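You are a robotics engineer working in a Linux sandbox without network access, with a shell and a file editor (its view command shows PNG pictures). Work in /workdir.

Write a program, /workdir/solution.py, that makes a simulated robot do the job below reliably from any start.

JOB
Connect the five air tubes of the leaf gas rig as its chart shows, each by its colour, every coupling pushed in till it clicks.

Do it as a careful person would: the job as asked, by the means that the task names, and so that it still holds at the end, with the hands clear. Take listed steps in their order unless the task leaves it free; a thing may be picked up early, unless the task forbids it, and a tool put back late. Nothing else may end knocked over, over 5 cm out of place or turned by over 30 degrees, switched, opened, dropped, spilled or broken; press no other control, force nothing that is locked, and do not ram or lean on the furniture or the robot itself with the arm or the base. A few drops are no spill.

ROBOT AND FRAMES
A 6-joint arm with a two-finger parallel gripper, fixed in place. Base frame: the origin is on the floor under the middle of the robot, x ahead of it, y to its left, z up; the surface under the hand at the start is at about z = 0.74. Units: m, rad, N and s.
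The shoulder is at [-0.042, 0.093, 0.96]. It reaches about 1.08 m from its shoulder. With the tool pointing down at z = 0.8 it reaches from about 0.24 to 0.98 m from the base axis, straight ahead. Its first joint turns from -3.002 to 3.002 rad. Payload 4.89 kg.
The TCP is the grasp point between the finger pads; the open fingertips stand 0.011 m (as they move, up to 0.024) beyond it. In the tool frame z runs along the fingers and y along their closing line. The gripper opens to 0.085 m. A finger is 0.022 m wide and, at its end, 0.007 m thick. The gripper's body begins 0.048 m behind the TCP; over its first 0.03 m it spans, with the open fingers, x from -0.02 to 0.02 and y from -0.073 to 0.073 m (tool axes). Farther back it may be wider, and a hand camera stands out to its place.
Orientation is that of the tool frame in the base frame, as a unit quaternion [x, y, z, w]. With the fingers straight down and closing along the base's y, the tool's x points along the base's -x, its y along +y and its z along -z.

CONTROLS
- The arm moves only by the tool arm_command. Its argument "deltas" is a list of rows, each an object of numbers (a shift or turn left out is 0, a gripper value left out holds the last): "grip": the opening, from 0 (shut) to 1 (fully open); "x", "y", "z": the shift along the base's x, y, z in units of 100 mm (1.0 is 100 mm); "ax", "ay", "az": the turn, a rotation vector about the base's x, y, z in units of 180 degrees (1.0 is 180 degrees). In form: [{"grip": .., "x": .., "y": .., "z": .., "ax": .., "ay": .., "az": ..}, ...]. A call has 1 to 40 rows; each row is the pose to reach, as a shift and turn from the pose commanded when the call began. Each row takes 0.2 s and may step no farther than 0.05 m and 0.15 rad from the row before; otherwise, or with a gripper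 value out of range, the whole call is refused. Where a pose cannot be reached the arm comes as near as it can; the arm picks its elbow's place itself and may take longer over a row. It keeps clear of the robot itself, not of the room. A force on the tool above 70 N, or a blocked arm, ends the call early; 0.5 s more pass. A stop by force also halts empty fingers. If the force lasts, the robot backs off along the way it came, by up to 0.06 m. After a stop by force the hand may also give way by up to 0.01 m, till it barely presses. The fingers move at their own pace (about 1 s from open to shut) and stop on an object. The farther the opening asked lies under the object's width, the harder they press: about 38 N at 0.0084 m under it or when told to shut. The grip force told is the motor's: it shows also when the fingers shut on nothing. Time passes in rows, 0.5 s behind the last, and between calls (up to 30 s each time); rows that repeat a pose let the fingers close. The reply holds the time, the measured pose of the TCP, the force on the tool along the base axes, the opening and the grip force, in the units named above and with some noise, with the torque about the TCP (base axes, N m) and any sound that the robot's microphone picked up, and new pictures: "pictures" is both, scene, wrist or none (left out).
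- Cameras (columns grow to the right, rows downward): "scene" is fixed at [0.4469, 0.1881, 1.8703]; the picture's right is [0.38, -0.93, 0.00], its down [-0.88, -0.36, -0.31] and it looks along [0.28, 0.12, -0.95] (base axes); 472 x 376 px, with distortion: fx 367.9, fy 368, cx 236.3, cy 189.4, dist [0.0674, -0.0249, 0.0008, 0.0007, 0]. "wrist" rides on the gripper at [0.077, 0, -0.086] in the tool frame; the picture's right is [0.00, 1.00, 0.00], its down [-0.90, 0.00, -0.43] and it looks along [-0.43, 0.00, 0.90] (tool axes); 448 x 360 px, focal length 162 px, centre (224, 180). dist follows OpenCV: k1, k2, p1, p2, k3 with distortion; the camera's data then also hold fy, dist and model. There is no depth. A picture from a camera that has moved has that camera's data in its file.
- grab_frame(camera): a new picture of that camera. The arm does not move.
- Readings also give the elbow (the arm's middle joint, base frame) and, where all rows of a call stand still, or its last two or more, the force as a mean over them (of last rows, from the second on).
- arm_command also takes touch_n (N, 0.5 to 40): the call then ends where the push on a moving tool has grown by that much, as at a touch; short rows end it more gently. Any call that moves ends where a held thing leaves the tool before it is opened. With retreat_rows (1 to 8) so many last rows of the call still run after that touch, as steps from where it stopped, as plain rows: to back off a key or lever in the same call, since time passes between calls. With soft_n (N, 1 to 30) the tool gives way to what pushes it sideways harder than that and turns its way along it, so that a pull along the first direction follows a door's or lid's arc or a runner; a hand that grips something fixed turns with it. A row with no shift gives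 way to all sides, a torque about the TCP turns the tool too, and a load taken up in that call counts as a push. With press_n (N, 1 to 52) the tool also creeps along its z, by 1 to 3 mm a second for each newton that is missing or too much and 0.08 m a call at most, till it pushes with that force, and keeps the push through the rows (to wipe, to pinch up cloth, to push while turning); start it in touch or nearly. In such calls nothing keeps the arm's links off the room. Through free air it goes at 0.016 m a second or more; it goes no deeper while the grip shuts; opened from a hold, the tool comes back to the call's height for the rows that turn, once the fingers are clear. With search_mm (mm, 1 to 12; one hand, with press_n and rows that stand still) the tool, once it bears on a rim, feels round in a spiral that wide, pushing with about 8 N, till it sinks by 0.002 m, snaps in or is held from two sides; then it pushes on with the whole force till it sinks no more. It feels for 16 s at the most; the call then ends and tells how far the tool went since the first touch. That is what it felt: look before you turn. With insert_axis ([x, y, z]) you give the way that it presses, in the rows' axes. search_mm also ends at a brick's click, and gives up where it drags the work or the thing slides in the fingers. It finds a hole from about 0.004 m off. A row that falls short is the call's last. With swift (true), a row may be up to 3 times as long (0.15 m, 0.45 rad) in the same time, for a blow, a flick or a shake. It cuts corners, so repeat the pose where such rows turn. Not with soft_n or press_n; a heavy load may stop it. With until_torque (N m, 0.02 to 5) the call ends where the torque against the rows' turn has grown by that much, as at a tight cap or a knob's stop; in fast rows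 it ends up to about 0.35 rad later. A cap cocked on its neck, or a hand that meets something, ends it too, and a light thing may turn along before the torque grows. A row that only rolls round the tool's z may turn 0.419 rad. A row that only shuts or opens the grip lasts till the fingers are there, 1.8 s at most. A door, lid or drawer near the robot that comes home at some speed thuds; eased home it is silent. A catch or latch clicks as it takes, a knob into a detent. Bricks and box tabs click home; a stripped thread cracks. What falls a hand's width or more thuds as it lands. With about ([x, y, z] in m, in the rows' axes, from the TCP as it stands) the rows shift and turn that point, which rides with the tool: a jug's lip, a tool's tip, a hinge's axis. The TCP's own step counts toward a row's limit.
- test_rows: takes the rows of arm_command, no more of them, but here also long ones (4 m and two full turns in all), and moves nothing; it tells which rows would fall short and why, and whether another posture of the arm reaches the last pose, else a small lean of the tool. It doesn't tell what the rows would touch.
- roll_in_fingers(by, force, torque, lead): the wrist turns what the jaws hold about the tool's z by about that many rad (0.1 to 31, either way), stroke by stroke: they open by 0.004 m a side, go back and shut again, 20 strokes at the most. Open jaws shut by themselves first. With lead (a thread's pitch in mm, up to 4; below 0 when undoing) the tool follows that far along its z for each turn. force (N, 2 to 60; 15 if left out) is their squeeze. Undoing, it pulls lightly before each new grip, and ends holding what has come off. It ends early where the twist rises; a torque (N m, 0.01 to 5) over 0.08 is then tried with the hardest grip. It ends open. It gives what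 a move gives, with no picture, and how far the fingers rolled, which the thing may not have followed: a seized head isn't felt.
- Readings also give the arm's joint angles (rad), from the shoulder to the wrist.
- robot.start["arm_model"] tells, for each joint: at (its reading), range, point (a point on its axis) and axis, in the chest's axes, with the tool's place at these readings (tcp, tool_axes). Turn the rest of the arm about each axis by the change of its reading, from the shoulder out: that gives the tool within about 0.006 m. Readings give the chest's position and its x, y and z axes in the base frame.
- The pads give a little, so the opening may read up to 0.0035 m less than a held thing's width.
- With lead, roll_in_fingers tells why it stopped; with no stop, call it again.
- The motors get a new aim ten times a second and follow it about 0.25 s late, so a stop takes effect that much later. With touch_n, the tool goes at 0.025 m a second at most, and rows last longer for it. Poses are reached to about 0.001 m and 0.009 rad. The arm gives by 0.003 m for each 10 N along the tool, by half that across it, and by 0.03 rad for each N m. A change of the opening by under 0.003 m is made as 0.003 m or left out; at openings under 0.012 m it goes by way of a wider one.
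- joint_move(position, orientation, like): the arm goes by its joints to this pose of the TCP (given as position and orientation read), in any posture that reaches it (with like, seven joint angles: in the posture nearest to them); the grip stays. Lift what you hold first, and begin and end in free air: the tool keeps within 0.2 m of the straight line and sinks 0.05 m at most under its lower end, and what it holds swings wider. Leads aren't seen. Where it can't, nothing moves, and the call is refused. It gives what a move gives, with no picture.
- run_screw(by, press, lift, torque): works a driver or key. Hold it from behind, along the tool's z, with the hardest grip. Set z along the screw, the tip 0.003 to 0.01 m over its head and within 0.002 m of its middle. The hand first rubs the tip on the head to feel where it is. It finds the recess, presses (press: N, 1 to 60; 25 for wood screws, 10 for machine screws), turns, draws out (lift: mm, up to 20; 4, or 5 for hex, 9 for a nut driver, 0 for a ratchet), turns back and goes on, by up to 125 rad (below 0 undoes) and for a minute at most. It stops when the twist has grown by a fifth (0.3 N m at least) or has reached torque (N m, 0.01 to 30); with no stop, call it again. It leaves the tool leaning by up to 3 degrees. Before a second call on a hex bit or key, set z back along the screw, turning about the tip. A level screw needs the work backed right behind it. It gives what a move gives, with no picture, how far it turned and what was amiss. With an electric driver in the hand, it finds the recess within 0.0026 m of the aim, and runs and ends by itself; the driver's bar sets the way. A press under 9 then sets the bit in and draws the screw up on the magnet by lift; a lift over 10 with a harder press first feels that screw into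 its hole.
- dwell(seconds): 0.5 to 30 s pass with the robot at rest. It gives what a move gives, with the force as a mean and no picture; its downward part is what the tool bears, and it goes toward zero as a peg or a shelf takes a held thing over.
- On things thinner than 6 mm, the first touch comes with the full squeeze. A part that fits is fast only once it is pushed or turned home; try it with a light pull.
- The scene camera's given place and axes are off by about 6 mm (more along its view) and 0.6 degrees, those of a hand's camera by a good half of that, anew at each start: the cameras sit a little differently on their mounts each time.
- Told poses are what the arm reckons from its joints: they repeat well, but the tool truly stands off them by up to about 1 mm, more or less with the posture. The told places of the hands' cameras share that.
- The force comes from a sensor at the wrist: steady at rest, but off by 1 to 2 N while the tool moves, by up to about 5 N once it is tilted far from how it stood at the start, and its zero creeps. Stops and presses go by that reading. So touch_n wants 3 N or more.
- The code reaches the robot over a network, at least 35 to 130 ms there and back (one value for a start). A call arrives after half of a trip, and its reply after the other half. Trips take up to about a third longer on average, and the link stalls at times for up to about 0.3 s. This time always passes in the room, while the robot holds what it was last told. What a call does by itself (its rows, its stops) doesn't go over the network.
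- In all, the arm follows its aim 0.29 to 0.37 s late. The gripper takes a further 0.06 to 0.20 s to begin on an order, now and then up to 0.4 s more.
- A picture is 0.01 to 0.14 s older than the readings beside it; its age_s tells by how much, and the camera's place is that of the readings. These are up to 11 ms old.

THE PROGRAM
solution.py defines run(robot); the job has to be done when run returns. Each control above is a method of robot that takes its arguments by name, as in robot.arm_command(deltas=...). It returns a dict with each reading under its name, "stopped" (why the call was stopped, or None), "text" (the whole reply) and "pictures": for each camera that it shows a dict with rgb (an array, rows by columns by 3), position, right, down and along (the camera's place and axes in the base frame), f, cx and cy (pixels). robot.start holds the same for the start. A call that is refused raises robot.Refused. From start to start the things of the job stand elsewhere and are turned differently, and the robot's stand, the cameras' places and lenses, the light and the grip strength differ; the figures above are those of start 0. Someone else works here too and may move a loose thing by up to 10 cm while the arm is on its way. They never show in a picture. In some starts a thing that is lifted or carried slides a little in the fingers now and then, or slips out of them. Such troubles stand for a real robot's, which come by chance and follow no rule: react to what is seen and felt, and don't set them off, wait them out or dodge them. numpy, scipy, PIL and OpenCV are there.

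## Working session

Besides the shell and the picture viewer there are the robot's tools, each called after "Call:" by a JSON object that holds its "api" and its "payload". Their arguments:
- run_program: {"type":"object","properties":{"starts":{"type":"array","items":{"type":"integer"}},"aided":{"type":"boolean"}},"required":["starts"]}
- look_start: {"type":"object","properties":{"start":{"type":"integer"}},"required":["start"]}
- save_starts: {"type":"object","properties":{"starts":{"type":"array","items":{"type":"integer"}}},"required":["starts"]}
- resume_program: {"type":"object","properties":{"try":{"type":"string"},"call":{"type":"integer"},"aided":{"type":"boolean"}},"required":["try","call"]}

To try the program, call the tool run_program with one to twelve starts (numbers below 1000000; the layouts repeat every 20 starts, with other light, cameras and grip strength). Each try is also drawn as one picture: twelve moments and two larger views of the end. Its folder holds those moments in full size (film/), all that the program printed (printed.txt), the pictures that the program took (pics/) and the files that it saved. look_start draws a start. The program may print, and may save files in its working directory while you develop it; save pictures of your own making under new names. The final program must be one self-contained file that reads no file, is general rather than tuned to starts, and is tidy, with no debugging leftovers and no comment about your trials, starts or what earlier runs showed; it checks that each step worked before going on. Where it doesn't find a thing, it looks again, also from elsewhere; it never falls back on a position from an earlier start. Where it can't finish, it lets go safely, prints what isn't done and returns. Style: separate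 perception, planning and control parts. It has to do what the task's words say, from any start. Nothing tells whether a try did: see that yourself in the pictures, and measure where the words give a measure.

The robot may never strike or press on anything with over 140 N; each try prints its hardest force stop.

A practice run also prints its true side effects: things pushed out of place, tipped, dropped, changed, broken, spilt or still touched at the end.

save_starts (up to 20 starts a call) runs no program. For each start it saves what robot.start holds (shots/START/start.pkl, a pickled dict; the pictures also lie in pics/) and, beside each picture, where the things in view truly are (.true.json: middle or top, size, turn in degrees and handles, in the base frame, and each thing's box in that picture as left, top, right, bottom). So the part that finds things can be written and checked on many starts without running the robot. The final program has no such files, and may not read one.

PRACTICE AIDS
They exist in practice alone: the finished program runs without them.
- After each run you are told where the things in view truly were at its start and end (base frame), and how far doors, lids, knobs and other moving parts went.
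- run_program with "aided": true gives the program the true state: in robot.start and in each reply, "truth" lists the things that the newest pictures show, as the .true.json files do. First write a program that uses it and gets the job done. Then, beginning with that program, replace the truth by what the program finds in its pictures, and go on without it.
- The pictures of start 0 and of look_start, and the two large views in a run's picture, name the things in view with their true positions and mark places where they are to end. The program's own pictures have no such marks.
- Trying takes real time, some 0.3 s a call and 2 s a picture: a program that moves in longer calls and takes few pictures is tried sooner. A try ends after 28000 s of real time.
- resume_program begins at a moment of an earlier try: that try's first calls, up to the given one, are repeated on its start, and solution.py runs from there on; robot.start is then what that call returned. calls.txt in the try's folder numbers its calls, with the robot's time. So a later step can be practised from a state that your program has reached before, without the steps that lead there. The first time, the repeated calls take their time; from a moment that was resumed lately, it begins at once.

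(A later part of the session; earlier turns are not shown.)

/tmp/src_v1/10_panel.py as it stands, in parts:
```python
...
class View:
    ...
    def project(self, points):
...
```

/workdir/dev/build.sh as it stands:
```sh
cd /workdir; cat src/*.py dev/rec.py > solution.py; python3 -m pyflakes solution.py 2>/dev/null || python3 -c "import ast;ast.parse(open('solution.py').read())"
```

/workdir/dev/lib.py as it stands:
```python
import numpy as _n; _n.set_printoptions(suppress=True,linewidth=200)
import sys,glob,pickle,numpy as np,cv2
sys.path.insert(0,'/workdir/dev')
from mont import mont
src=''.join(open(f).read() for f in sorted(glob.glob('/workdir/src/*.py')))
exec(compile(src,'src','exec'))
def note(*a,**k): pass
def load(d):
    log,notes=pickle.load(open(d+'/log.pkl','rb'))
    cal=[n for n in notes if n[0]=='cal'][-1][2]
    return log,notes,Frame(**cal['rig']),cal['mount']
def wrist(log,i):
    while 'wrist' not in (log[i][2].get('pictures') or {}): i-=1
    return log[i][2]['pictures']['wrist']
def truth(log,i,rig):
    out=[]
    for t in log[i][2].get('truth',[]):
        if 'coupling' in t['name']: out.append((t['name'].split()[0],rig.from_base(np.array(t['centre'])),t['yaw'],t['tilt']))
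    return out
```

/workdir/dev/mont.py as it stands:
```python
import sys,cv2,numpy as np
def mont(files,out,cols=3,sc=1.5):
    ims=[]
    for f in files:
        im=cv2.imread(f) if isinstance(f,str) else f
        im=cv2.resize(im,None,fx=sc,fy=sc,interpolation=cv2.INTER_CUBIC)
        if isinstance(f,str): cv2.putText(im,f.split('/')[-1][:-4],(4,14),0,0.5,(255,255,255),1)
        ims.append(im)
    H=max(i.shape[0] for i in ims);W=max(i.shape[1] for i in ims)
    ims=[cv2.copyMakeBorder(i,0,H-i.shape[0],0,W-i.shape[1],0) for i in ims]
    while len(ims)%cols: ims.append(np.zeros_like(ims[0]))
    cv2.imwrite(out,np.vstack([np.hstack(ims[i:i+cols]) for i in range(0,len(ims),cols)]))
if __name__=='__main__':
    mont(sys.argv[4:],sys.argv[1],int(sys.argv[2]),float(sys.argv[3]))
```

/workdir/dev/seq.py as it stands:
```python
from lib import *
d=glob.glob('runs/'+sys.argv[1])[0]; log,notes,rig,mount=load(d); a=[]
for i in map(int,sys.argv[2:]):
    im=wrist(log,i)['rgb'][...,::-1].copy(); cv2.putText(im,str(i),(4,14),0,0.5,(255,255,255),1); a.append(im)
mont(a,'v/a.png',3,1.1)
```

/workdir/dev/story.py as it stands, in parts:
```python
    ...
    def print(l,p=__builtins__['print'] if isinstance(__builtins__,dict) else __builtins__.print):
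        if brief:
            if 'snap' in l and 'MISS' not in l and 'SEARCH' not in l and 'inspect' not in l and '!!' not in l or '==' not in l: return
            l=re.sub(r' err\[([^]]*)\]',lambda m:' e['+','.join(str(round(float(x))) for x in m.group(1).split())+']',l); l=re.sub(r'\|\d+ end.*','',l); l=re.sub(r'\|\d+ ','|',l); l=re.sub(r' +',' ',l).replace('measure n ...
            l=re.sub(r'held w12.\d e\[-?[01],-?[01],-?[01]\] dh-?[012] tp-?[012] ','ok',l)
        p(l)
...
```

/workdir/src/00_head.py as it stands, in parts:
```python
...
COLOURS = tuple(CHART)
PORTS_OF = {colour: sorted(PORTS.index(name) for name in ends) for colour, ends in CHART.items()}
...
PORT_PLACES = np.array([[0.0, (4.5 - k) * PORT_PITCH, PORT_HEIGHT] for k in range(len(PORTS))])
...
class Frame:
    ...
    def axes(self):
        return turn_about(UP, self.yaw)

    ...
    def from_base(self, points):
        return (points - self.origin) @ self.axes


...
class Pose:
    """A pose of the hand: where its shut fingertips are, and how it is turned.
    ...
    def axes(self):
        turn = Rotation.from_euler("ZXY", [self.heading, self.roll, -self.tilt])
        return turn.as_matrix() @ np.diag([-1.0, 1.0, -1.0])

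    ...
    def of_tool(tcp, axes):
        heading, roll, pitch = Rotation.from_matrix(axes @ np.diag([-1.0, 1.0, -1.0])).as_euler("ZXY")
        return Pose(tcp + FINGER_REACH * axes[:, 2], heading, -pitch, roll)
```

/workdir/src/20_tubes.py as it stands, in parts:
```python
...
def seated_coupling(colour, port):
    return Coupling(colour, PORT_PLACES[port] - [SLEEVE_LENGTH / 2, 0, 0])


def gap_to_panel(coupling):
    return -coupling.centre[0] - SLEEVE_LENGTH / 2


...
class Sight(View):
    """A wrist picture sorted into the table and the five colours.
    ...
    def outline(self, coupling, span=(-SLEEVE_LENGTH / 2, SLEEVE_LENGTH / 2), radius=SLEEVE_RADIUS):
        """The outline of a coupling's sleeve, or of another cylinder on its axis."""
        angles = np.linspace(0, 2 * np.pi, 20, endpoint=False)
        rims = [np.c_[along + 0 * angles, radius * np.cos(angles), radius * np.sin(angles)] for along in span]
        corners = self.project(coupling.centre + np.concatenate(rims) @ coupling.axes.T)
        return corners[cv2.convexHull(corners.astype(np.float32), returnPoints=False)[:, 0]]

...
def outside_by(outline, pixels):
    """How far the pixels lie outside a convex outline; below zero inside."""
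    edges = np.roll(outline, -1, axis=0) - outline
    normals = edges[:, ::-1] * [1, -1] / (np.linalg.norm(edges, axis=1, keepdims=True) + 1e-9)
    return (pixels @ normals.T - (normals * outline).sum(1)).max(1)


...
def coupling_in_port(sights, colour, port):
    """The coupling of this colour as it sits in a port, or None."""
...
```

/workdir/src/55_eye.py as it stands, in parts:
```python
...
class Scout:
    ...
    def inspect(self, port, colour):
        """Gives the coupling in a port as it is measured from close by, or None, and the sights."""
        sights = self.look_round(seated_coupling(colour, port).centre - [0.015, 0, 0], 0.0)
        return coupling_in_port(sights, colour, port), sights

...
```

View /workdir/v/a.png

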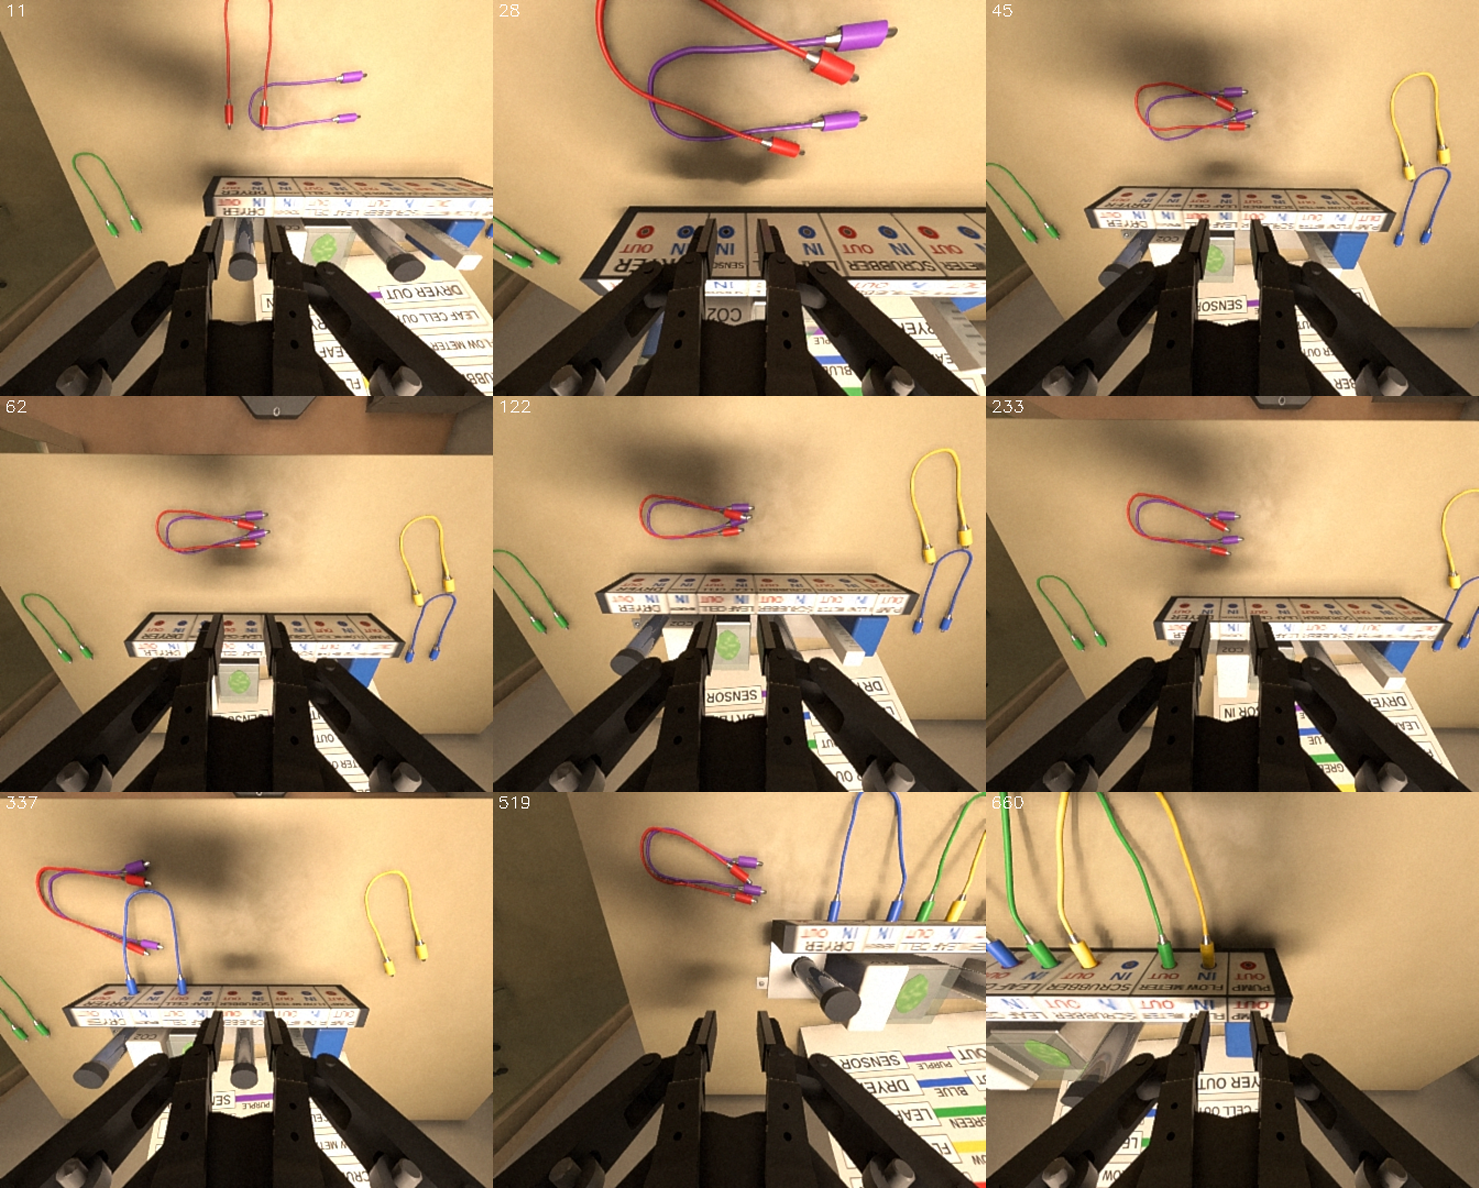

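```bash
cd /workdir && python3 dev/story.py -b '020_start3306' | cut -c1-620 | sed 's/|c0\.[0-9]* //g'; python3 - <<'E'
import sys; sys.path.insert(0,'dev')
from lib import *
d='runs/020_start3306'; log,notes,rig,mount=load(d); last=None
print([(i,k['port'],round(k['gap']*1000,1)) for t,i,k in notes if t in('port','inspect') and k['gap'] is not None])
for i in range(len(log)):
    T=[t for t in truth(log,i,rig) if t[0]=='purple' and np.linalg.norm(t[1]-seated_coupling('red',9).centre)<.01]
    if T:
        v=round((T[0][1][0]+.0125)*1000,1)
        if v!=last: print(i,v,end='; ')
        last=v
E
```

```text
# runs/020_start3306
[134] == yellow |m [-0.099 -0.001 0.007] h-54 p2 e[0,-1,0] dh-0 tp0 |g16 cost0.0 port4  |take w12.7 True |FAULT {'at': array([-0.08, 0.01, 0.07]), 'first': False}
[173] == green |drag pinch [-0.029 -0.467 0.004] h27 c4.3 -> [-0.064 -0.407 0.004] h27 |take w2.9 True
[235] == blue |m [-0.017 0.449 0.007] h22 p1 e[0,-1,1] dh0 tp0 |g16 cost0.0 port6 aside-0.12 c0.0 |take w12.7 True |!! heard thud |FAULT {'at': array([-0.06, -0.15, 0.21]), 'first': True}
[279] == blue |m [-0.061 -0.255 0.007] h-49 p-1 e[-1,-1,0] dh-0 tp0 |g16 cost0.0 port8  |take w12.7 True |FAULT {'at': array([-0.06, -0.25, 0.05]), 'first': False}
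[294] == blue |drag pinch [-0.095 -0.187 0. ] h-20 c9.9 -> [-0.15 -0.091 0. ] h-20 |take w3.2 True
[305] == blue |drag pinch [-0.062 -0.05 0.004] h25 c18.1 -> [-0.117 0.045 0.004] h25 |take short3.2 w0.0 False
[314] == blue |drag pinch [-0.123 -0.157 0. ] h-30 c15.9 -> [-0.184 -0.122 0. ] h-3 |take w3.6 True
[325] == blue |!! heard pop |m [-0.105 -0.173 0.007] h-47 p1 e[-1,-1,0] dh-0 tp0 |g16 o0.022 cost3.0 port8  |drag coupling [-0.107 -0.171 0.004] h-47 c3.0 -> [-0.072 -0.151 0.004] h-1 |take w12.7 True |p3:-0.6 |p0:-1.3 |p7:None |c1.00 |p9:0.9 |p1:0.9 |p4:-1.0 |p2:0.9 |p5:-0.1 |p6:-0.1 |inspect {'port': 7, 'gap': None}
[372] == purple |m [-0.032 -0.086 0.007] h21 p0 e[0,-1,0] dh-0 tp2 |g24 o0.022 cost2.8 port7  |drag coupling [-0.035 -0.087 0.005] h21 c2.8 -> [-0.069 -0.107 0.005] h0 |take w12.7 True
[(344, 3, np.float64(-0.6)), (344, 0, np.float64(-1.3)), (344, 9, np.float64(0.9)), (344, 1, np.float64(0.9)), (344, 4, np.float64(-1.0)), (344, 2, np.float64(0.9)), (344, 5, np.float64(-0.1)), (344, 6, np.float64(-0.1)), (417, 3, np.float64(-0.2)), (417, 0, np.float64(-1.2)), (417, 9, np.float64(1.3)), (417, 1, np.float64(0.5)), (417, 4, np.float64(-0.7)), (417, 2, np.float64(0.9)), (417, 5, np.float64(-0.7)), (417, 6, np.float64(-0.4)), (417, 8, np.float64(-0.5)), (417, 7, np.float64(-0.2))]
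100 -8.8; 101 -7.4; 102 -6.6; 103 -5.2; 105 -3.8; 106 0.4; 322 -0.3; 325 0.4; 326 -1.7; 333 -2.4; 
```

```bash
cd /workdir && python3 - <<'E'
import sys; sys.path.insert(0,'dev')
from lib import *
d='runs/020_start3306'; log,notes,rig,mount=load(d)
for i in list(range(319,327))+list(range(333,340)):
    n,kw,r=log[i]
    p=Pose.of_tool(rig.from_base(np.array(r['position'])),rig.axes.T@Rotation.from_quat(r['orientation']).as_matrix())
    print(i,(p.tip*1000).round(0),np.degrees([p.heading,p.tilt]).round(0),(np.array(r.get('mean force') or r['force'])@rig.axes).round(1),r['grip_width'],r.get('heard') or '',(r['stopped'] or '')[:50],kw)
import collections
R=collections.defaultdict(list)
for d in sorted(glob.glob('runs/01[35]*')+glob.glob('runs/020*')):
    log,notes,rig,mount=load(d)
    for t,i,k in notes:
        if t in('port','inspect') and k['gap'] is not None:
            T=[x for j in range(i-4,i+1) for x in truth(log,j,rig) if np.linalg.norm(x[1]-seated_coupling('red',k['port']).centre)<.01]
            if T: R[t,k['port']].append((k['gap']*1000,-(T[-1][1][0]+.0125)*1000))
for k in sorted(R): a=np.array(R[k]); print(k,len(a),'meas %.1f sd %.1f [%.1f %.1f] true %.1f sd %.1f'%(a[:,0].mean(),a[:,0].std(),a[:,0].min(),a[:,0].max(),a[:,1].mean(),a[:,1].std()))
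E
python3 dev/seq.py 020_start3306 315 326 413
```

```text
319 [-123. -158.    1.] [-29.  -0.] [-0.1 -0.4  1.8] 0.022   {'touch_n': 4}
320 [-123. -158.    1.] [-29.  -0.] [-0.1 -0.5  1.7] 0.022   {}
321 [-123. -158.    1.] [-29.  -0.] [-0.2 -0.4  1.3] 0.0036   {}
322 [-149. -142.   16.] [-17.   0.] [ 1.3 -1.  -0.4] 0.0032  stopped in row 16: the force on the tool changed b {'touch_n': 4}
323 [-148. -143.    3.] [-17.  -0.] [ 4.5 -0.7  2. ] 0.0032   {'touch_n': 4}
324 [-146. -143.    3.] [-17.   0.] [ 1.8 -0.3  1.1] 0.0231   {}
325 [-148. -142.   56.] [-17.   0.] [ 3.5 -0.7 -1.5] 0.0231   {}
326 [ -18. -170.  139.] [ 0. -0.] [-0.  -0.4  0.3] 0.0304 pop  {'pictures': 'wrist'}
333 [-106. -171.    5.] [-47.  16.] [-0.8 -0.9  1.2] 0.0224   {'touch_n': 4}
334 [-106. -171.    5.] [-47.  16.] [-0.8 -1.   0.8] 0.0224   {}
335 [-106. -171.    5.] [-47.  16.] [-1.2 -1.   0.7] 0.0127   {}
336 [ -72. -151.   16.] [-1. 16.] [-1.5 -0.5 -0.2] 0.0127   {'touch_n': 4}
337 [ -72. -151.    5.] [-1. 16.] [-1.1  0.1  0.6] 0.0127  stopped in row 5: the force on the tool changed by {'touch_n': 4}
338 [ -72. -151.    5.] [-1. 16.] [-0.9  0.   0.6] 0.0216   {}
339 [ -88. -151.   58.] [-1. 16.] [-0.8 -0.5 -0.4] 0.0216   {}
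('inspect', 2) 5 meas 0.4 sd 0.3 [0.0 0.9] true 0.3 sd 0.7
('port', 0) 34 meas -0.7 sd 0.4 [-1.7 0.1] true -0.1 sd 0.8
('port', 1) 35 meas 0.4 sd 0.4 [-1.0 1.2] true -0.2 sd 0.9
('port', 2) 35 meas 1.2 sd 0.7 [-0.1 2.2] true 0.0 sd 0.7
('port', 3) 34 meas -0.1 sd 0.3 [-1.1 0.7] true 0.0 sd 0.7
('port', 4) 35 meas -0.7 sd 0.3 [-1.5 -0.1] true -0.1 sd 0.7
('port', 5) 35 meas -0.4 sd 0.4 [-1.1 0.6] true -0.1 sd 0.7
('port', 6) 35 meas -0.1 sd 0.3 [-0.7 0.5] true -0.0 sd 0.7
('port', 7) 33 meas -0.6 sd 0.4 [-2.3 0.1] true 0.0 sd 0.7
('port', 8) 34 meas -0.6 sd 0.3 [-1.4 0.1] true -0.1 sd 0.7
('port', 9) 34 meas 0.2 sd 0.4 [-0.7 1.3] true 0.2 sd 0.8
```

View /workdir/v/a.png

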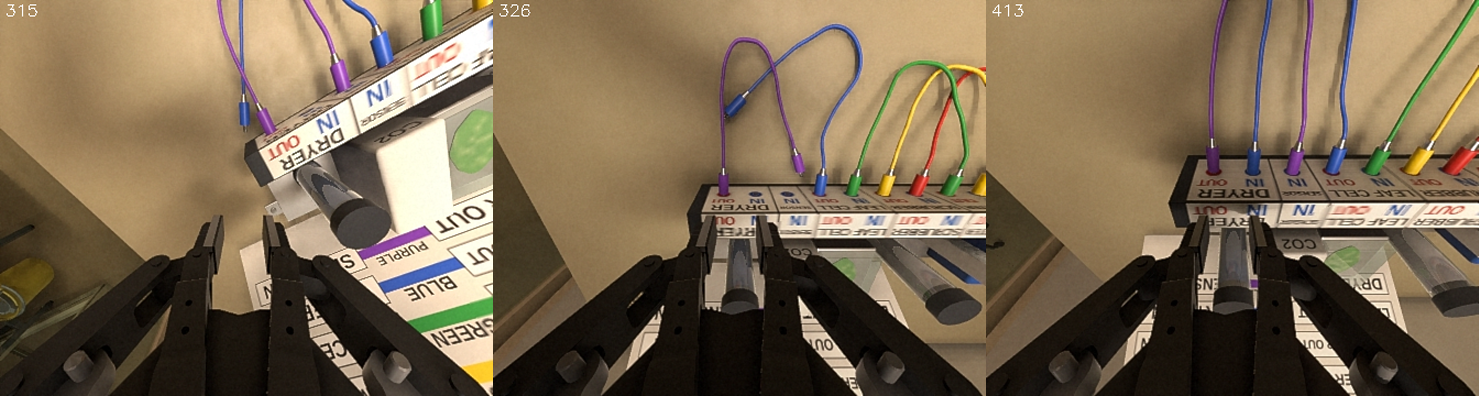

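```bash
cd /workdir && cat > /tmp/g.py <<'E'
import sys; sys.path.insert(0,'dev')
from lib import *
import lib, collections
from multiprocessing import Pool
_patch=Sight.patch
def patch(self,c):
    pixels,paint,free=_patch(self,c)
    front=self.outline(c,(0.008,0.02),0.009)
    return pixels,paint,free*(outside_by(front,pixels)>1)
Sight.patch=patch
def one(d):
    log,notes,rig,mount=load(d); cal=[n for n in notes if n[0]=='cal'][-1][2]; out=[]
    i=[i for t,i,k in notes if t=='port'][-1]
    sights=[Sight(wrist(log,j),rig,mount,cal['table']) for j in range(i-4,i+1)]
    for port in [k['port'] for t,j,k in notes if t=='port' and j==i]:
        colour=[c for c in COLOURS if port in PORTS_OF[c]][0]
        near=sorted(sights,key=lambda s:abs(s.position[1]-PORT_PLACES[port][1]))[:2]
        c=coupling_in_port(near,colour,port)
        if c: out.append((port,gap_to_panel(c)*1000,d))
    return out
R=sum(Pool(2).map(one,sorted(glob.glob('runs/01[35]*')+glob.glob('runs/020*'))),[])
for p in range(10):
    a=np.array([r[1] for r in R if r[0]==p]); print(p,'%.1f sd %.1f [%.1f %.1f]'%(np.median(a),a.std(),a.min(),a.max()),[(r[2][5:],round(float(r[1]),1)) for r in R if r[0]==p and abs(r[1]-np.median(a))>1.1])
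E
python3 /tmp/g.py
```

```text
0 -1.8 sd 1.1 [-4.1 0.3] [('013_start1053', -0.4), ('013_start241', 0.3), ('013_start343', -0.3), ('013_start952', -2.9), ('015_start1305', -3.2), ('015_start1408', -3.0), ('015_start1511', -0.2), ('015_start2019', -4.1), ('015_start2100', -3.1), ('015_start2307', -3.5), ('020_start2501', -0.1), ('020_start2602', -0.4), ('020_start2704', -2.9), ('020_start3419', -0.4)]
1 -2.0 sd 0.6 [-3.5 -0.8] [('013_start1259', -3.2), ('015_start1918', -3.3), ('020_start2501', -0.8), ('020_start2602', -3.2), ('020_start3012', -3.5)]
2 -2.8 sd 0.7 [-4.4 -0.8] [('013_start1053', -0.8), ('013_start343', -4.4), ('015_start1918', -4.0)]
3 -1.4 sd 0.8 [-3.6 -0.0] [('013_start1259', -0.0), ('013_start140', -3.2), ('013_start850', -2.8), ('020_start2501', -3.6), ('020_start2704', -2.9)]
4 -1.9 sd 0.5 [-2.6 -0.6] [('015_start2203', -0.6)]
5 -3.2 sd 0.9 [-4.5 -0.7] [('013_start546', -1.6), ('013_start850', -2.0), ('015_start1408', -4.5), ('015_start1615', -0.7), ('020_start2602', -1.8), ('020_start3113', -0.9), ('020_start3419', -2.1)]
6 -2.9 sd 0.8 [-4.7 -1.7] [('013_start1053', -4.7), ('013_start749', -4.5), ('013_start952', -4.2), ('015_start1305', -4.4), ('020_start3012', -1.7)]
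7 -1.5 sd 0.6 [-3.1 -0.5] [('013_start140', -3.1), ('013_start444', -3.1), ('015_start1918', -2.7), ('015_start2019', -3.0)]
8 -3.0 sd 0.9 [-4.9 -1.0] [('013_start546', -1.9), ('013_start952', -4.9), ('015_start1408', -1.4), ('015_start1817', -1.5), ('015_start1918', -1.0), ('020_start2602', -1.4), ('020_start3012', -1.4), ('020_start3306', -4.2)]
9 -1.9 sd 1.2 [-2.9 3.5] [('013_start1259', 3.5), ('013_start241', -0.5), ('020_start2602', -0.5), ('020_start3306', 0.4)]
```

```bash
cd /workdir && cat > /tmp/b.py <<'E'
plan.seated.update({p:c for c in COLOURS for p in PORTS_OF[c]})
ims=[]
for p in range(10):
    c,s=scout.inspect(p,plan.seated[p])
    print(p,'%.1f'%(gap_to_panel(c)*1000),[('%.1f'%(gap_to_panel(coupling_in_port([x],plan.seated[p],p))*1000),(x.position*100).round().tolist()) for x in s])
    if p in (2,7,9):
        for x in s:
            u,v=x.project(seated_coupling('red',p).centre).astype(int); ims.append(cv2.resize(np.pad(x.rgb,((40,40),(40,40),(0,0)))[v:v+80,u:u+80],None,fx=4,fy=4,interpolation=cv2.INTER_CUBIC))
cv2.imwrite('gap.png',np.vstack([np.hstack(ims[k:k+3]) for k in (0,3,6)])[...,::-1])
E
python3 dev/mkexp.py 020_start3306 419 /tmp/b.py
```

```text
(no output)
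```

Call:
{"api": "resume_program", "payload": {"try": "020_start3306", "call": 419, "aided": true}}

```text
start 3306: the program ran to its end; ended at 1192 s after 30 calls; force stops 0; side effects: none; picture: runs/021_start3306/film.png
truly, at the start (base frame, m): red tube middle [0.767, 0.057, 0.743]; red coupling middle [0.758, 0.151, 0.746], turned -11.0 degrees; red coupling middle [0.811, 0.141, 0.746], turned -11.0 degrees; yellow tube middle [0.43, 0.466, 0.743]; yellow coupling middle [0.444, 0.56, 0.746], turned -25.0 degrees; yellow coupling middle [0.493, 0.537, 0.746], turned -25.0 degrees; green tube middle [1.033, 0.001, 0.743]; green coupling middle [1.039, 0.096, 0.746], turned -20.0 degrees; green coupling middle [1.089, 0.078, 0.746], turned -20.0 degrees; blue tube middle [0.346, 0.544, 0.743]; blue coupling middle [0.357, 0.638, 0.746], turned -23.0 degrees; blue coupling middle [0.407, 0.618, 0.746], turned -23.0 degrees; purple tube middle [0.633, 0.161, 0.743]; purple coupling middle [0.542, 0.184, 0.746], turned 59.0 degrees; purple coupling middle [0.569, 0.231, 0.746], turned 59.0 degrees
truly, at the end (base frame, m): red tube middle [0.529, 0.353, 0.761]; red coupling middle [0.543, 0.457, 0.78], turned -45.0 degrees; red coupling middle [0.633, 0.368, 0.78], turned -45.0 degrees; yellow tube middle [0.557, 0.324, 0.761]; yellow coupling middle [0.573, 0.427, 0.78], turned -45.0 degrees; yellow coupling middle [0.662, 0.338, 0.78], turned -45.0 degrees; green tube middle [0.586, 0.294, 0.764]; green coupling middle [0.603, 0.398, 0.78], turned -45.0 degrees; green coupling middle [0.692, 0.309, 0.78], turned -45.0 degrees; blue tube middle [0.692, 0.186, 0.758]; blue coupling middle [0.781, 0.22, 0.78], turned -45.0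 degrees; purple tube middle [0.716, 0.158, 0.764]; purple coupling middle [0.751, 0.249, 0.781], turned -44.0 degrees; purple coupling middle [0.809, 0.188, 0.779], turned -46.0 degrees; tube chart middle [0.946, 0.428, 0.873], turned -45.0 degrees
truly, parts that move: glass office door turns from 0 (shut) to 100 (open) degrees: 92 at the start, 92 to 92 on the way, 92 at the end
0 0.3 [('-1.5', [-9.0, 24.0, 19.0]), ('-0.1', [-3.0, 19.0, 20.0]), ('-1.0', [-9.0, 14.0, 20.0])]
1 0.5 [('0.1', [-9.0, 20.0, 20.0]), ('0.6', [-3.0, 14.0, 19.0]), ('0.2', [-9.0, 10.0, 20.0])]
2 0.2 [('-0.1', [-9.0, 15.0, 20.0]), ('0.1', [-3.0, 10.0, 23.0]), ('-0.0', [-9.0, 5.0, 20.0])]
3 0.1 [('-0.9', [-9.0, 11.0, 20.0]), ('-0.1', [-3.0, 6.0, 22.0]), ('-1.0', [-9.0, 1.0, 20.0])]
4 -0.5 [('-0.9', [-9.0, 7.0, 20.0]), ('0.1', [-3.0, 2.0, 23.0]), ('-1.2', [-9.0, -3.0, 20.0])]
5 -0.4 [('-1.0', [-9.0, 3.0, 20.0]), ('-0.3', [-3.0, -2.0, 23.0]), ('-1.3', [-9.0, -7.0, 19.0])]
6 1.0 [('0.5', [-9.0, -1.0, 20.0]), ('1.3', [-3.0, -6.0, 23.0]), ('0.6', [-9.0, -11.0, 20.0])]
7 -0.1 [('-0.8', [-9.0, -5.0, 20.0]), ('-0.1', [-3.0, -11.0, 22.0]), ('-1.2', [-9.0, -16.0, 20.0])]
8 0.0 [('-1.0', [-9.0, -10.0, 20.0]), ('0.2', [-3.0, -15.0, 23.0]), ('-1.1', [-9.0, -20.0, 20.0])]
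9 2.8 [('2.2', [-9.0, -14.0, 20.0]), ('2.5', [-3.0, -19.0, 23.0]), ('-1.0', [-9.0, -24.0, 20.0])]
```

```bash
cd /workdir && sh dev/build.sh && wc -l src/*.py solution.py && cat src/00_head.py src/10_panel.py
```

```text
   143 src/00_head.py
   136 src/10_panel.py
   232 src/20_tubes.py
    63 src/30_kin.py
   257 src/40_plan.py
    97 src/50_hand.py
   152 src/55_eye.py
   261 src/60_job.py
  1374 solution.py
  2715 total
"""Connect the five air tubes of the leaf gas rig.

Perception finds the port panel, calibrates the wrist camera on its rings and measures
the couplings and tubes.  Planning chooses views and grasps that the arm can reach and
that keep clear of the rig.  Control picks each coupling up and pushes it in till it clicks.

Places are in the rig's frame unless named otherwise: its origin is on the table under the
middle of the panel's face, x points into the panel, y to the left and z up.
"""
from dataclasses import dataclass, replace
from itertools import chain, combinations, islice, product

import cv2
import numpy as np
from scipy import ndimage
from scipy.optimize import least_squares
from scipy.spatial.transform import Rotation

# The rig: its ports from left to right, and what its chart says.
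PORTS = ("PUMP OUT", "FLOW METER IN", "FLOW METER OUT", "SCRUBBER IN", "SCRUBBER OUT",
         "LEAF CELL IN", "LEAF CELL OUT", "SENSOR IN", "DRYER IN", "DRYER OUT")
CHART = {"red": ("PUMP OUT", "SCRUBBER IN"),
         "yellow": ("SCRUBBER OUT", "FLOW METER IN"),
         "green": ("FLOW METER OUT", "LEAF CELL IN"),
         "blue": ("LEAF CELL OUT", "DRYER IN"),
         "purple": ("DRYER OUT", "SENSOR IN")}
COLOURS = tuple(CHART)
PORTS_OF = {colour: sorted(PORTS.index(name) for name in ends) for colour, ends in CHART.items()}
RED_RING = np.array([name.endswith("OUT") for name in PORTS])

TABLE_Z = 0.74
PORT_PITCH = 0.042
PORT_HEIGHT = 0.040
RING_RADIUS = 0.009
PORT_PLACES = np.array([[0.0, (4.5 - k) * PORT_PITCH, PORT_HEIGHT] for k in range(len(PORTS))])
# Boxes (lower and upper corner) round the panel, the low devices and the columns behind it.
RIG_BOXES = np.array([[[0.0, -0.224, 0.0], [0.032, 0.224, 0.090]],
                      [[0.032, -0.224, 0.0], [0.135, 0.224, 0.075]],
                      [[0.050, -0.190, 0.0], [0.125, 0.190, 0.145]]])
# More that the hand keeps off: the rig's feet, and wherever the chart may stand.
NEAR_BOXES = np.array([[[0.095, -0.250, 0.0], [0.120, 0.250, 0.008]],
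                       [[0.160, -0.270, 0.0], [0.450, 0.270, 0.300]]])

# A coupling: steel nozzle, coloured sleeve, steel ferrule.
SLEEVE_RADIUS = 0.0065
SLEEVE_LENGTH = 0.025
NOZZLE_LENGTH = 0.0095
FERRULE_LENGTH = 0.009
STEEL_RADIUS = 0.0045
TUBE_RADIUS = 0.002
LOOP_HEIGHT = 0.18  # no plugged tube reaches this high, even if it stands up
MOST_GAP = 0.002  # between the panel and the sleeve of a coupling that has clicked

# The hand, in the tool's frame.
MAX_OPENING = 0.085
OPEN = 0.03
FINGER_REACH = 0.024
FINGER_HALF_WIDTH = 0.011
CAMERA_IN_TOOL = np.array([0.077, 0.0, -0.086])
FINGER_ROW = 193  # the fingers show in the wrist camera's picture from this row on

UP = np.array([0.0, 0.0, 1.0])


def turn_about(axis, angle):
    return Rotation.from_rotvec(np.asarray(axis, float) * angle).as_matrix()


def level(heading):
    """The level unit vector with this heading."""
    return np.array([np.cos(heading), np.sin(heading), 0.0])


def left_of(heading):
    return level(heading + np.pi / 2)


def wrap(angle):
    return (angle + np.pi) % (2 * np.pi) - np.pi


@dataclass(frozen=True)
class Frame:
    """An upright frame, given in the robot's base frame."""
    origin: np.ndarray
    yaw: float

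    @property
    def axes(self):
        return turn_about(UP, self.yaw)

    def to_base(self, points):
        return points @ self.axes.T + self.origin

    def from_base(self, points):
        return (points - self.origin) @ self.axes


BASE = Frame(np.zeros(3), 0.0)


@dataclass(frozen=True)
class Pose:
    """A pose of the hand: where its shut fingertips are, and how it is turned.

    The fingers close across the heading, with the camera behind them.  Tilt swings the
    fingertips forward from straight down, and roll swings them to the left.
    """
    tip: np.ndarray
    heading: float = 0.0
    tilt: float = 0.0
    roll: float = 0.0

    @property
    def axes(self):
        turn = Rotation.from_euler("ZXY", [self.heading, self.roll, -self.tilt])
        return turn.as_matrix() @ np.diag([-1.0, 1.0, -1.0])

    @property
    def tcp(self):
        return self.tip - FINGER_REACH * self.axes[:, 2]

    @property
    def camera(self):
        return self.tcp + self.axes @ CAMERA_IN_TOOL

    def shifted(self, shift):
        return replace(self, tip=self.tip + shift)

    def at_height(self, height):
        return replace(self, tip=np.array([self.tip[0], self.tip[1], height]))

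    def towards(self, other, part):
        mine = np.r_[self.tip, self.heading, self.tilt, self.roll]
        mixed = mine + part * (np.r_[other.tip, other.heading, other.tilt, other.roll] - mine)
        return Pose(mixed[:3], *mixed[3:])

    @staticmethod
    def of_tool(tcp, axes):
        heading, roll, pitch = Rotation.from_matrix(axes @ np.diag([-1.0, 1.0, -1.0])).as_euler("ZXY")
        return Pose(tcp + FINGER_REACH * axes[:, 2], heading, -pitch, roll)


# ======================================================================================
# Perception: cameras and the panel
# ======================================================================================

class View:
    """A picture with its camera, placed in a frame.

    The mount is the camera's shift and turn from its told place, in its own axes.
    """

    def __init__(self, picture, frame=BASE, mount=np.zeros(6)):
        self.rgb = np.ascontiguousarray(picture["rgb"])
        told = np.array([picture["right"], picture["down"], picture["along"]], float).T
        self.position = frame.from_base(np.asarray(picture["position"]) + told @ mount[:3])
        self.axes = frame.axes.T @ told @ turn_about(mount[3:], 1.0)
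        self.focal = np.array([picture["f"], picture.get("fy", picture["f"])])
        self.centre = np.array([picture["cx"], picture["cy"]]) - 0.5
        self.distortion = picture.get("dist")

    def project(self, points):
        local = (points - self.position) @ self.axes
        flat = local[..., :2] / np.maximum(local[..., 2:], 1e-3)
        if self.distortion is not None:
            k1, k2, p1, p2, k3 = (list(self.distortion) + [0.0])[:5]
            x, y = np.moveaxis(np.clip(flat, -1.2, 1.2), -1, 0)
            r2 = x * x + y * y
            gain = 1 + r2 * (k1 + r2 * (k2 + r2 * k3))
            flat = np.stack([x * gain + 2 * p1 * x * y + p2 * (r2 + 2 * x * x),
                             y * gain + p1 * (r2 + 2 * y * y) + 2 * p2 * x * y], -1)
        return np.where(local[..., 2:] > 1e-3, flat * self.focal + self.centre, -1e4)

    def sample(self, image, points):
        """The image's values where the points are seen; zero outside it."""
        pixels = self.project(points).astype(np.float32).reshape(-1, 2)
        rows = np.resize(pixels, (len(pixels) // 512 + 1, 512, 2))
        values = cv2.remap(image, rows, None, cv2.INTER_LINEAR).reshape((-1,) + image.shape[2:])
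        return values[:len(pixels)].reshape(points.shape[:-1] + image.shape[2:])

    def sees(self, points, border=1):
        """Whether a wrist picture shows the points, hidden by neither the fingers nor the rig."""
        pixels = self.project(points)
        seen = ((pixels > border) & (pixels < np.array([self.rgb.shape[1] - 1, FINGER_ROW]) - border)).all(-1)
        way = points - self.position + 1e-9
        for low, high in RIG_BOXES:
            a, b = (low - self.position) / way, (high - self.position) / way
            enters, leaves = np.minimum(a, b).max(-1), np.maximum(a, b).min(-1)
            seen = seen & ~((enters < leaves) & (enters < 1) & (leaves > 0))
        return seen


def grid(xs, ys, zs):
    """All points with these coordinates; axes of length one are dropped."""
    return np.squeeze(np.stack(np.meshgrid(xs, ys, zs, indexing="ij"), -1))


def red_minus_blue(rgb):
    """Near +1 on small red marks and near -1 on small blue ones."""
    log = np.log(cv2.GaussianBlur(rgb.astype(np.float32), (0, 0), 0.6) + 20)

    def stands_out(channel, full):
        ground = cv2.medianBlur(np.clip(channel * 100 + 128, 0, 255).astype(np.uint8), 21)
        return np.clip((channel - (ground.astype(np.float32) - 128) / 100) / full, 0, 1)

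    return stands_out(log[..., 0] - log[..., 1], 0.25) - stands_out(log[..., 2] - log[..., 0], 0.35)


def spot_panel(picture, near=None):
    """Look for the row of red and blue rings.  Gives a score up to 1 and the rig's rough frame."""
    step, margin = 0.005, 40
    middle, span = (np.zeros(3), 1.2) if near is None else (near.origin, 0.35)
    xs, ys = (np.arange(c - span, c + span, step) for c in middle[:2])
    view = View(picture)
    marks = view.sample(red_minus_blue(view.rgb), grid(xs, ys, TABLE_Z + PORT_HEIGHT))
    marks = cv2.GaussianBlur(marks, (0, 0), 0.8) / 0.4
    votes = {red: np.pad(np.where(m > 0, np.tanh(m), m), margin)
             for red, m in ((True, marks), (False, -marks))}
    yaws = np.radians(np.arange(0, 360, 1.5))
    if near is not None:
        yaws = near.yaw + np.radians(np.arange(-15, 15, 0.5))
    best = (-np.inf, None)
    for yaw in yaws:
        sums = {True: 0.0, False: 0.0}
        cells = np.round(PORT_PLACES @ turn_about(UP, yaw).T / step).astype(int) + margin
        for (i, j, _), red in zip(cells, RED_RING):
            sums[red] = sums[red] + votes[red][i:i + len(xs), j:j + len(ys)]
        score = (np.minimum(sums[True], sums[False]) + (sums[True] + sums[False]) / 4) / 7.5
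        i, j = np.unravel_index(score.argmax(), score.shape)
        if score[i, j] > best[0]:
            best = (score[i, j], Frame(np.array([xs[i], ys[j], TABLE_Z]), wrap(yaw)))
    return best


def find_rings(view, slack):
    """Pixels of the ring centres, by port number, up to slack from where the view expects them."""
    step, half = 0.0005, 23
    radius = np.hypot(*np.mgrid[-half:half + 1, -half:half + 1]) * step
    template = np.clip((radius - RING_RADIUS) / 0.002 + 0.5, 0, 1).astype(np.float32)
    reach = int(slack / step) + 8
    offsets = np.arange(-half - reach, half + reach + 1) * step
    grey = view.rgb.astype(np.float32) @ np.float32([0.3, 0.6, 0.1])
    patches = [view.sample(grey, grid(0.0, y + offsets, z + offsets)) for _, y, z in PORT_PLACES]
    matches = np.array([cv2.matchTemplate(p, template, cv2.TM_CCOEFF_NORMED) for p in patches])
    together = (np.clip(matches, 0, 1) ** 4).sum(0)[7:-7, 7:-7]
    ci, cj = np.unravel_index(together.argmax(), together.shape)
    found = {}
    for port, match in enumerate(matches):
        window = match[ci + 1:ci + 14, cj + 1:cj + 14]
        i, j = np.add(np.unravel_index(window.argmax(), window.shape), (ci + 1, cj + 1))
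        if match[i, j] < 0.8 or match[i, j] < match[i - 1:i + 2, j - 1:j + 2].max():
            continue
        fine = [(a - c) / (2 * (a - 2 * b + c) - 1e-9)
                for a, b, c in (match[i - 1:i + 2, j], match[i, j - 1:j + 2])]
        offset = (np.array([i, j]) + fine - reach) * step
        found[port] = view.project(PORT_PLACES[port] + np.r_[0.0, offset])
    return found


def fit_panel(sightings, rig, mount):
    """Fit the rig's frame and the wrist camera's mount to rings seen in several pictures.

    Gives the frame, the mount and the median misfit in pixels.
    """
    def misfit(x):
        frame = Frame(x[:3], x[3])
        return np.concatenate([
            (View(picture, frame, x[4:]).project(PORT_PLACES[list(rings)]) - list(rings.values())).ravel()
            for picture, rings in sightings])

    def cost(x):
        priors = np.r_[(x[2] - TABLE_Z) / 0.003, x[4:7] / 0.004, x[7:] / 0.007]
        return np.r_[misfit(x) / 0.25, priors]

    x = least_squares(cost, np.r_[rig.origin, rig.yaw, mount], loss="soft_l1", x_scale=0.01).x
    return Frame(x[:3], x[3]), x[4:], np.median(np.abs(misfit(x)))
```

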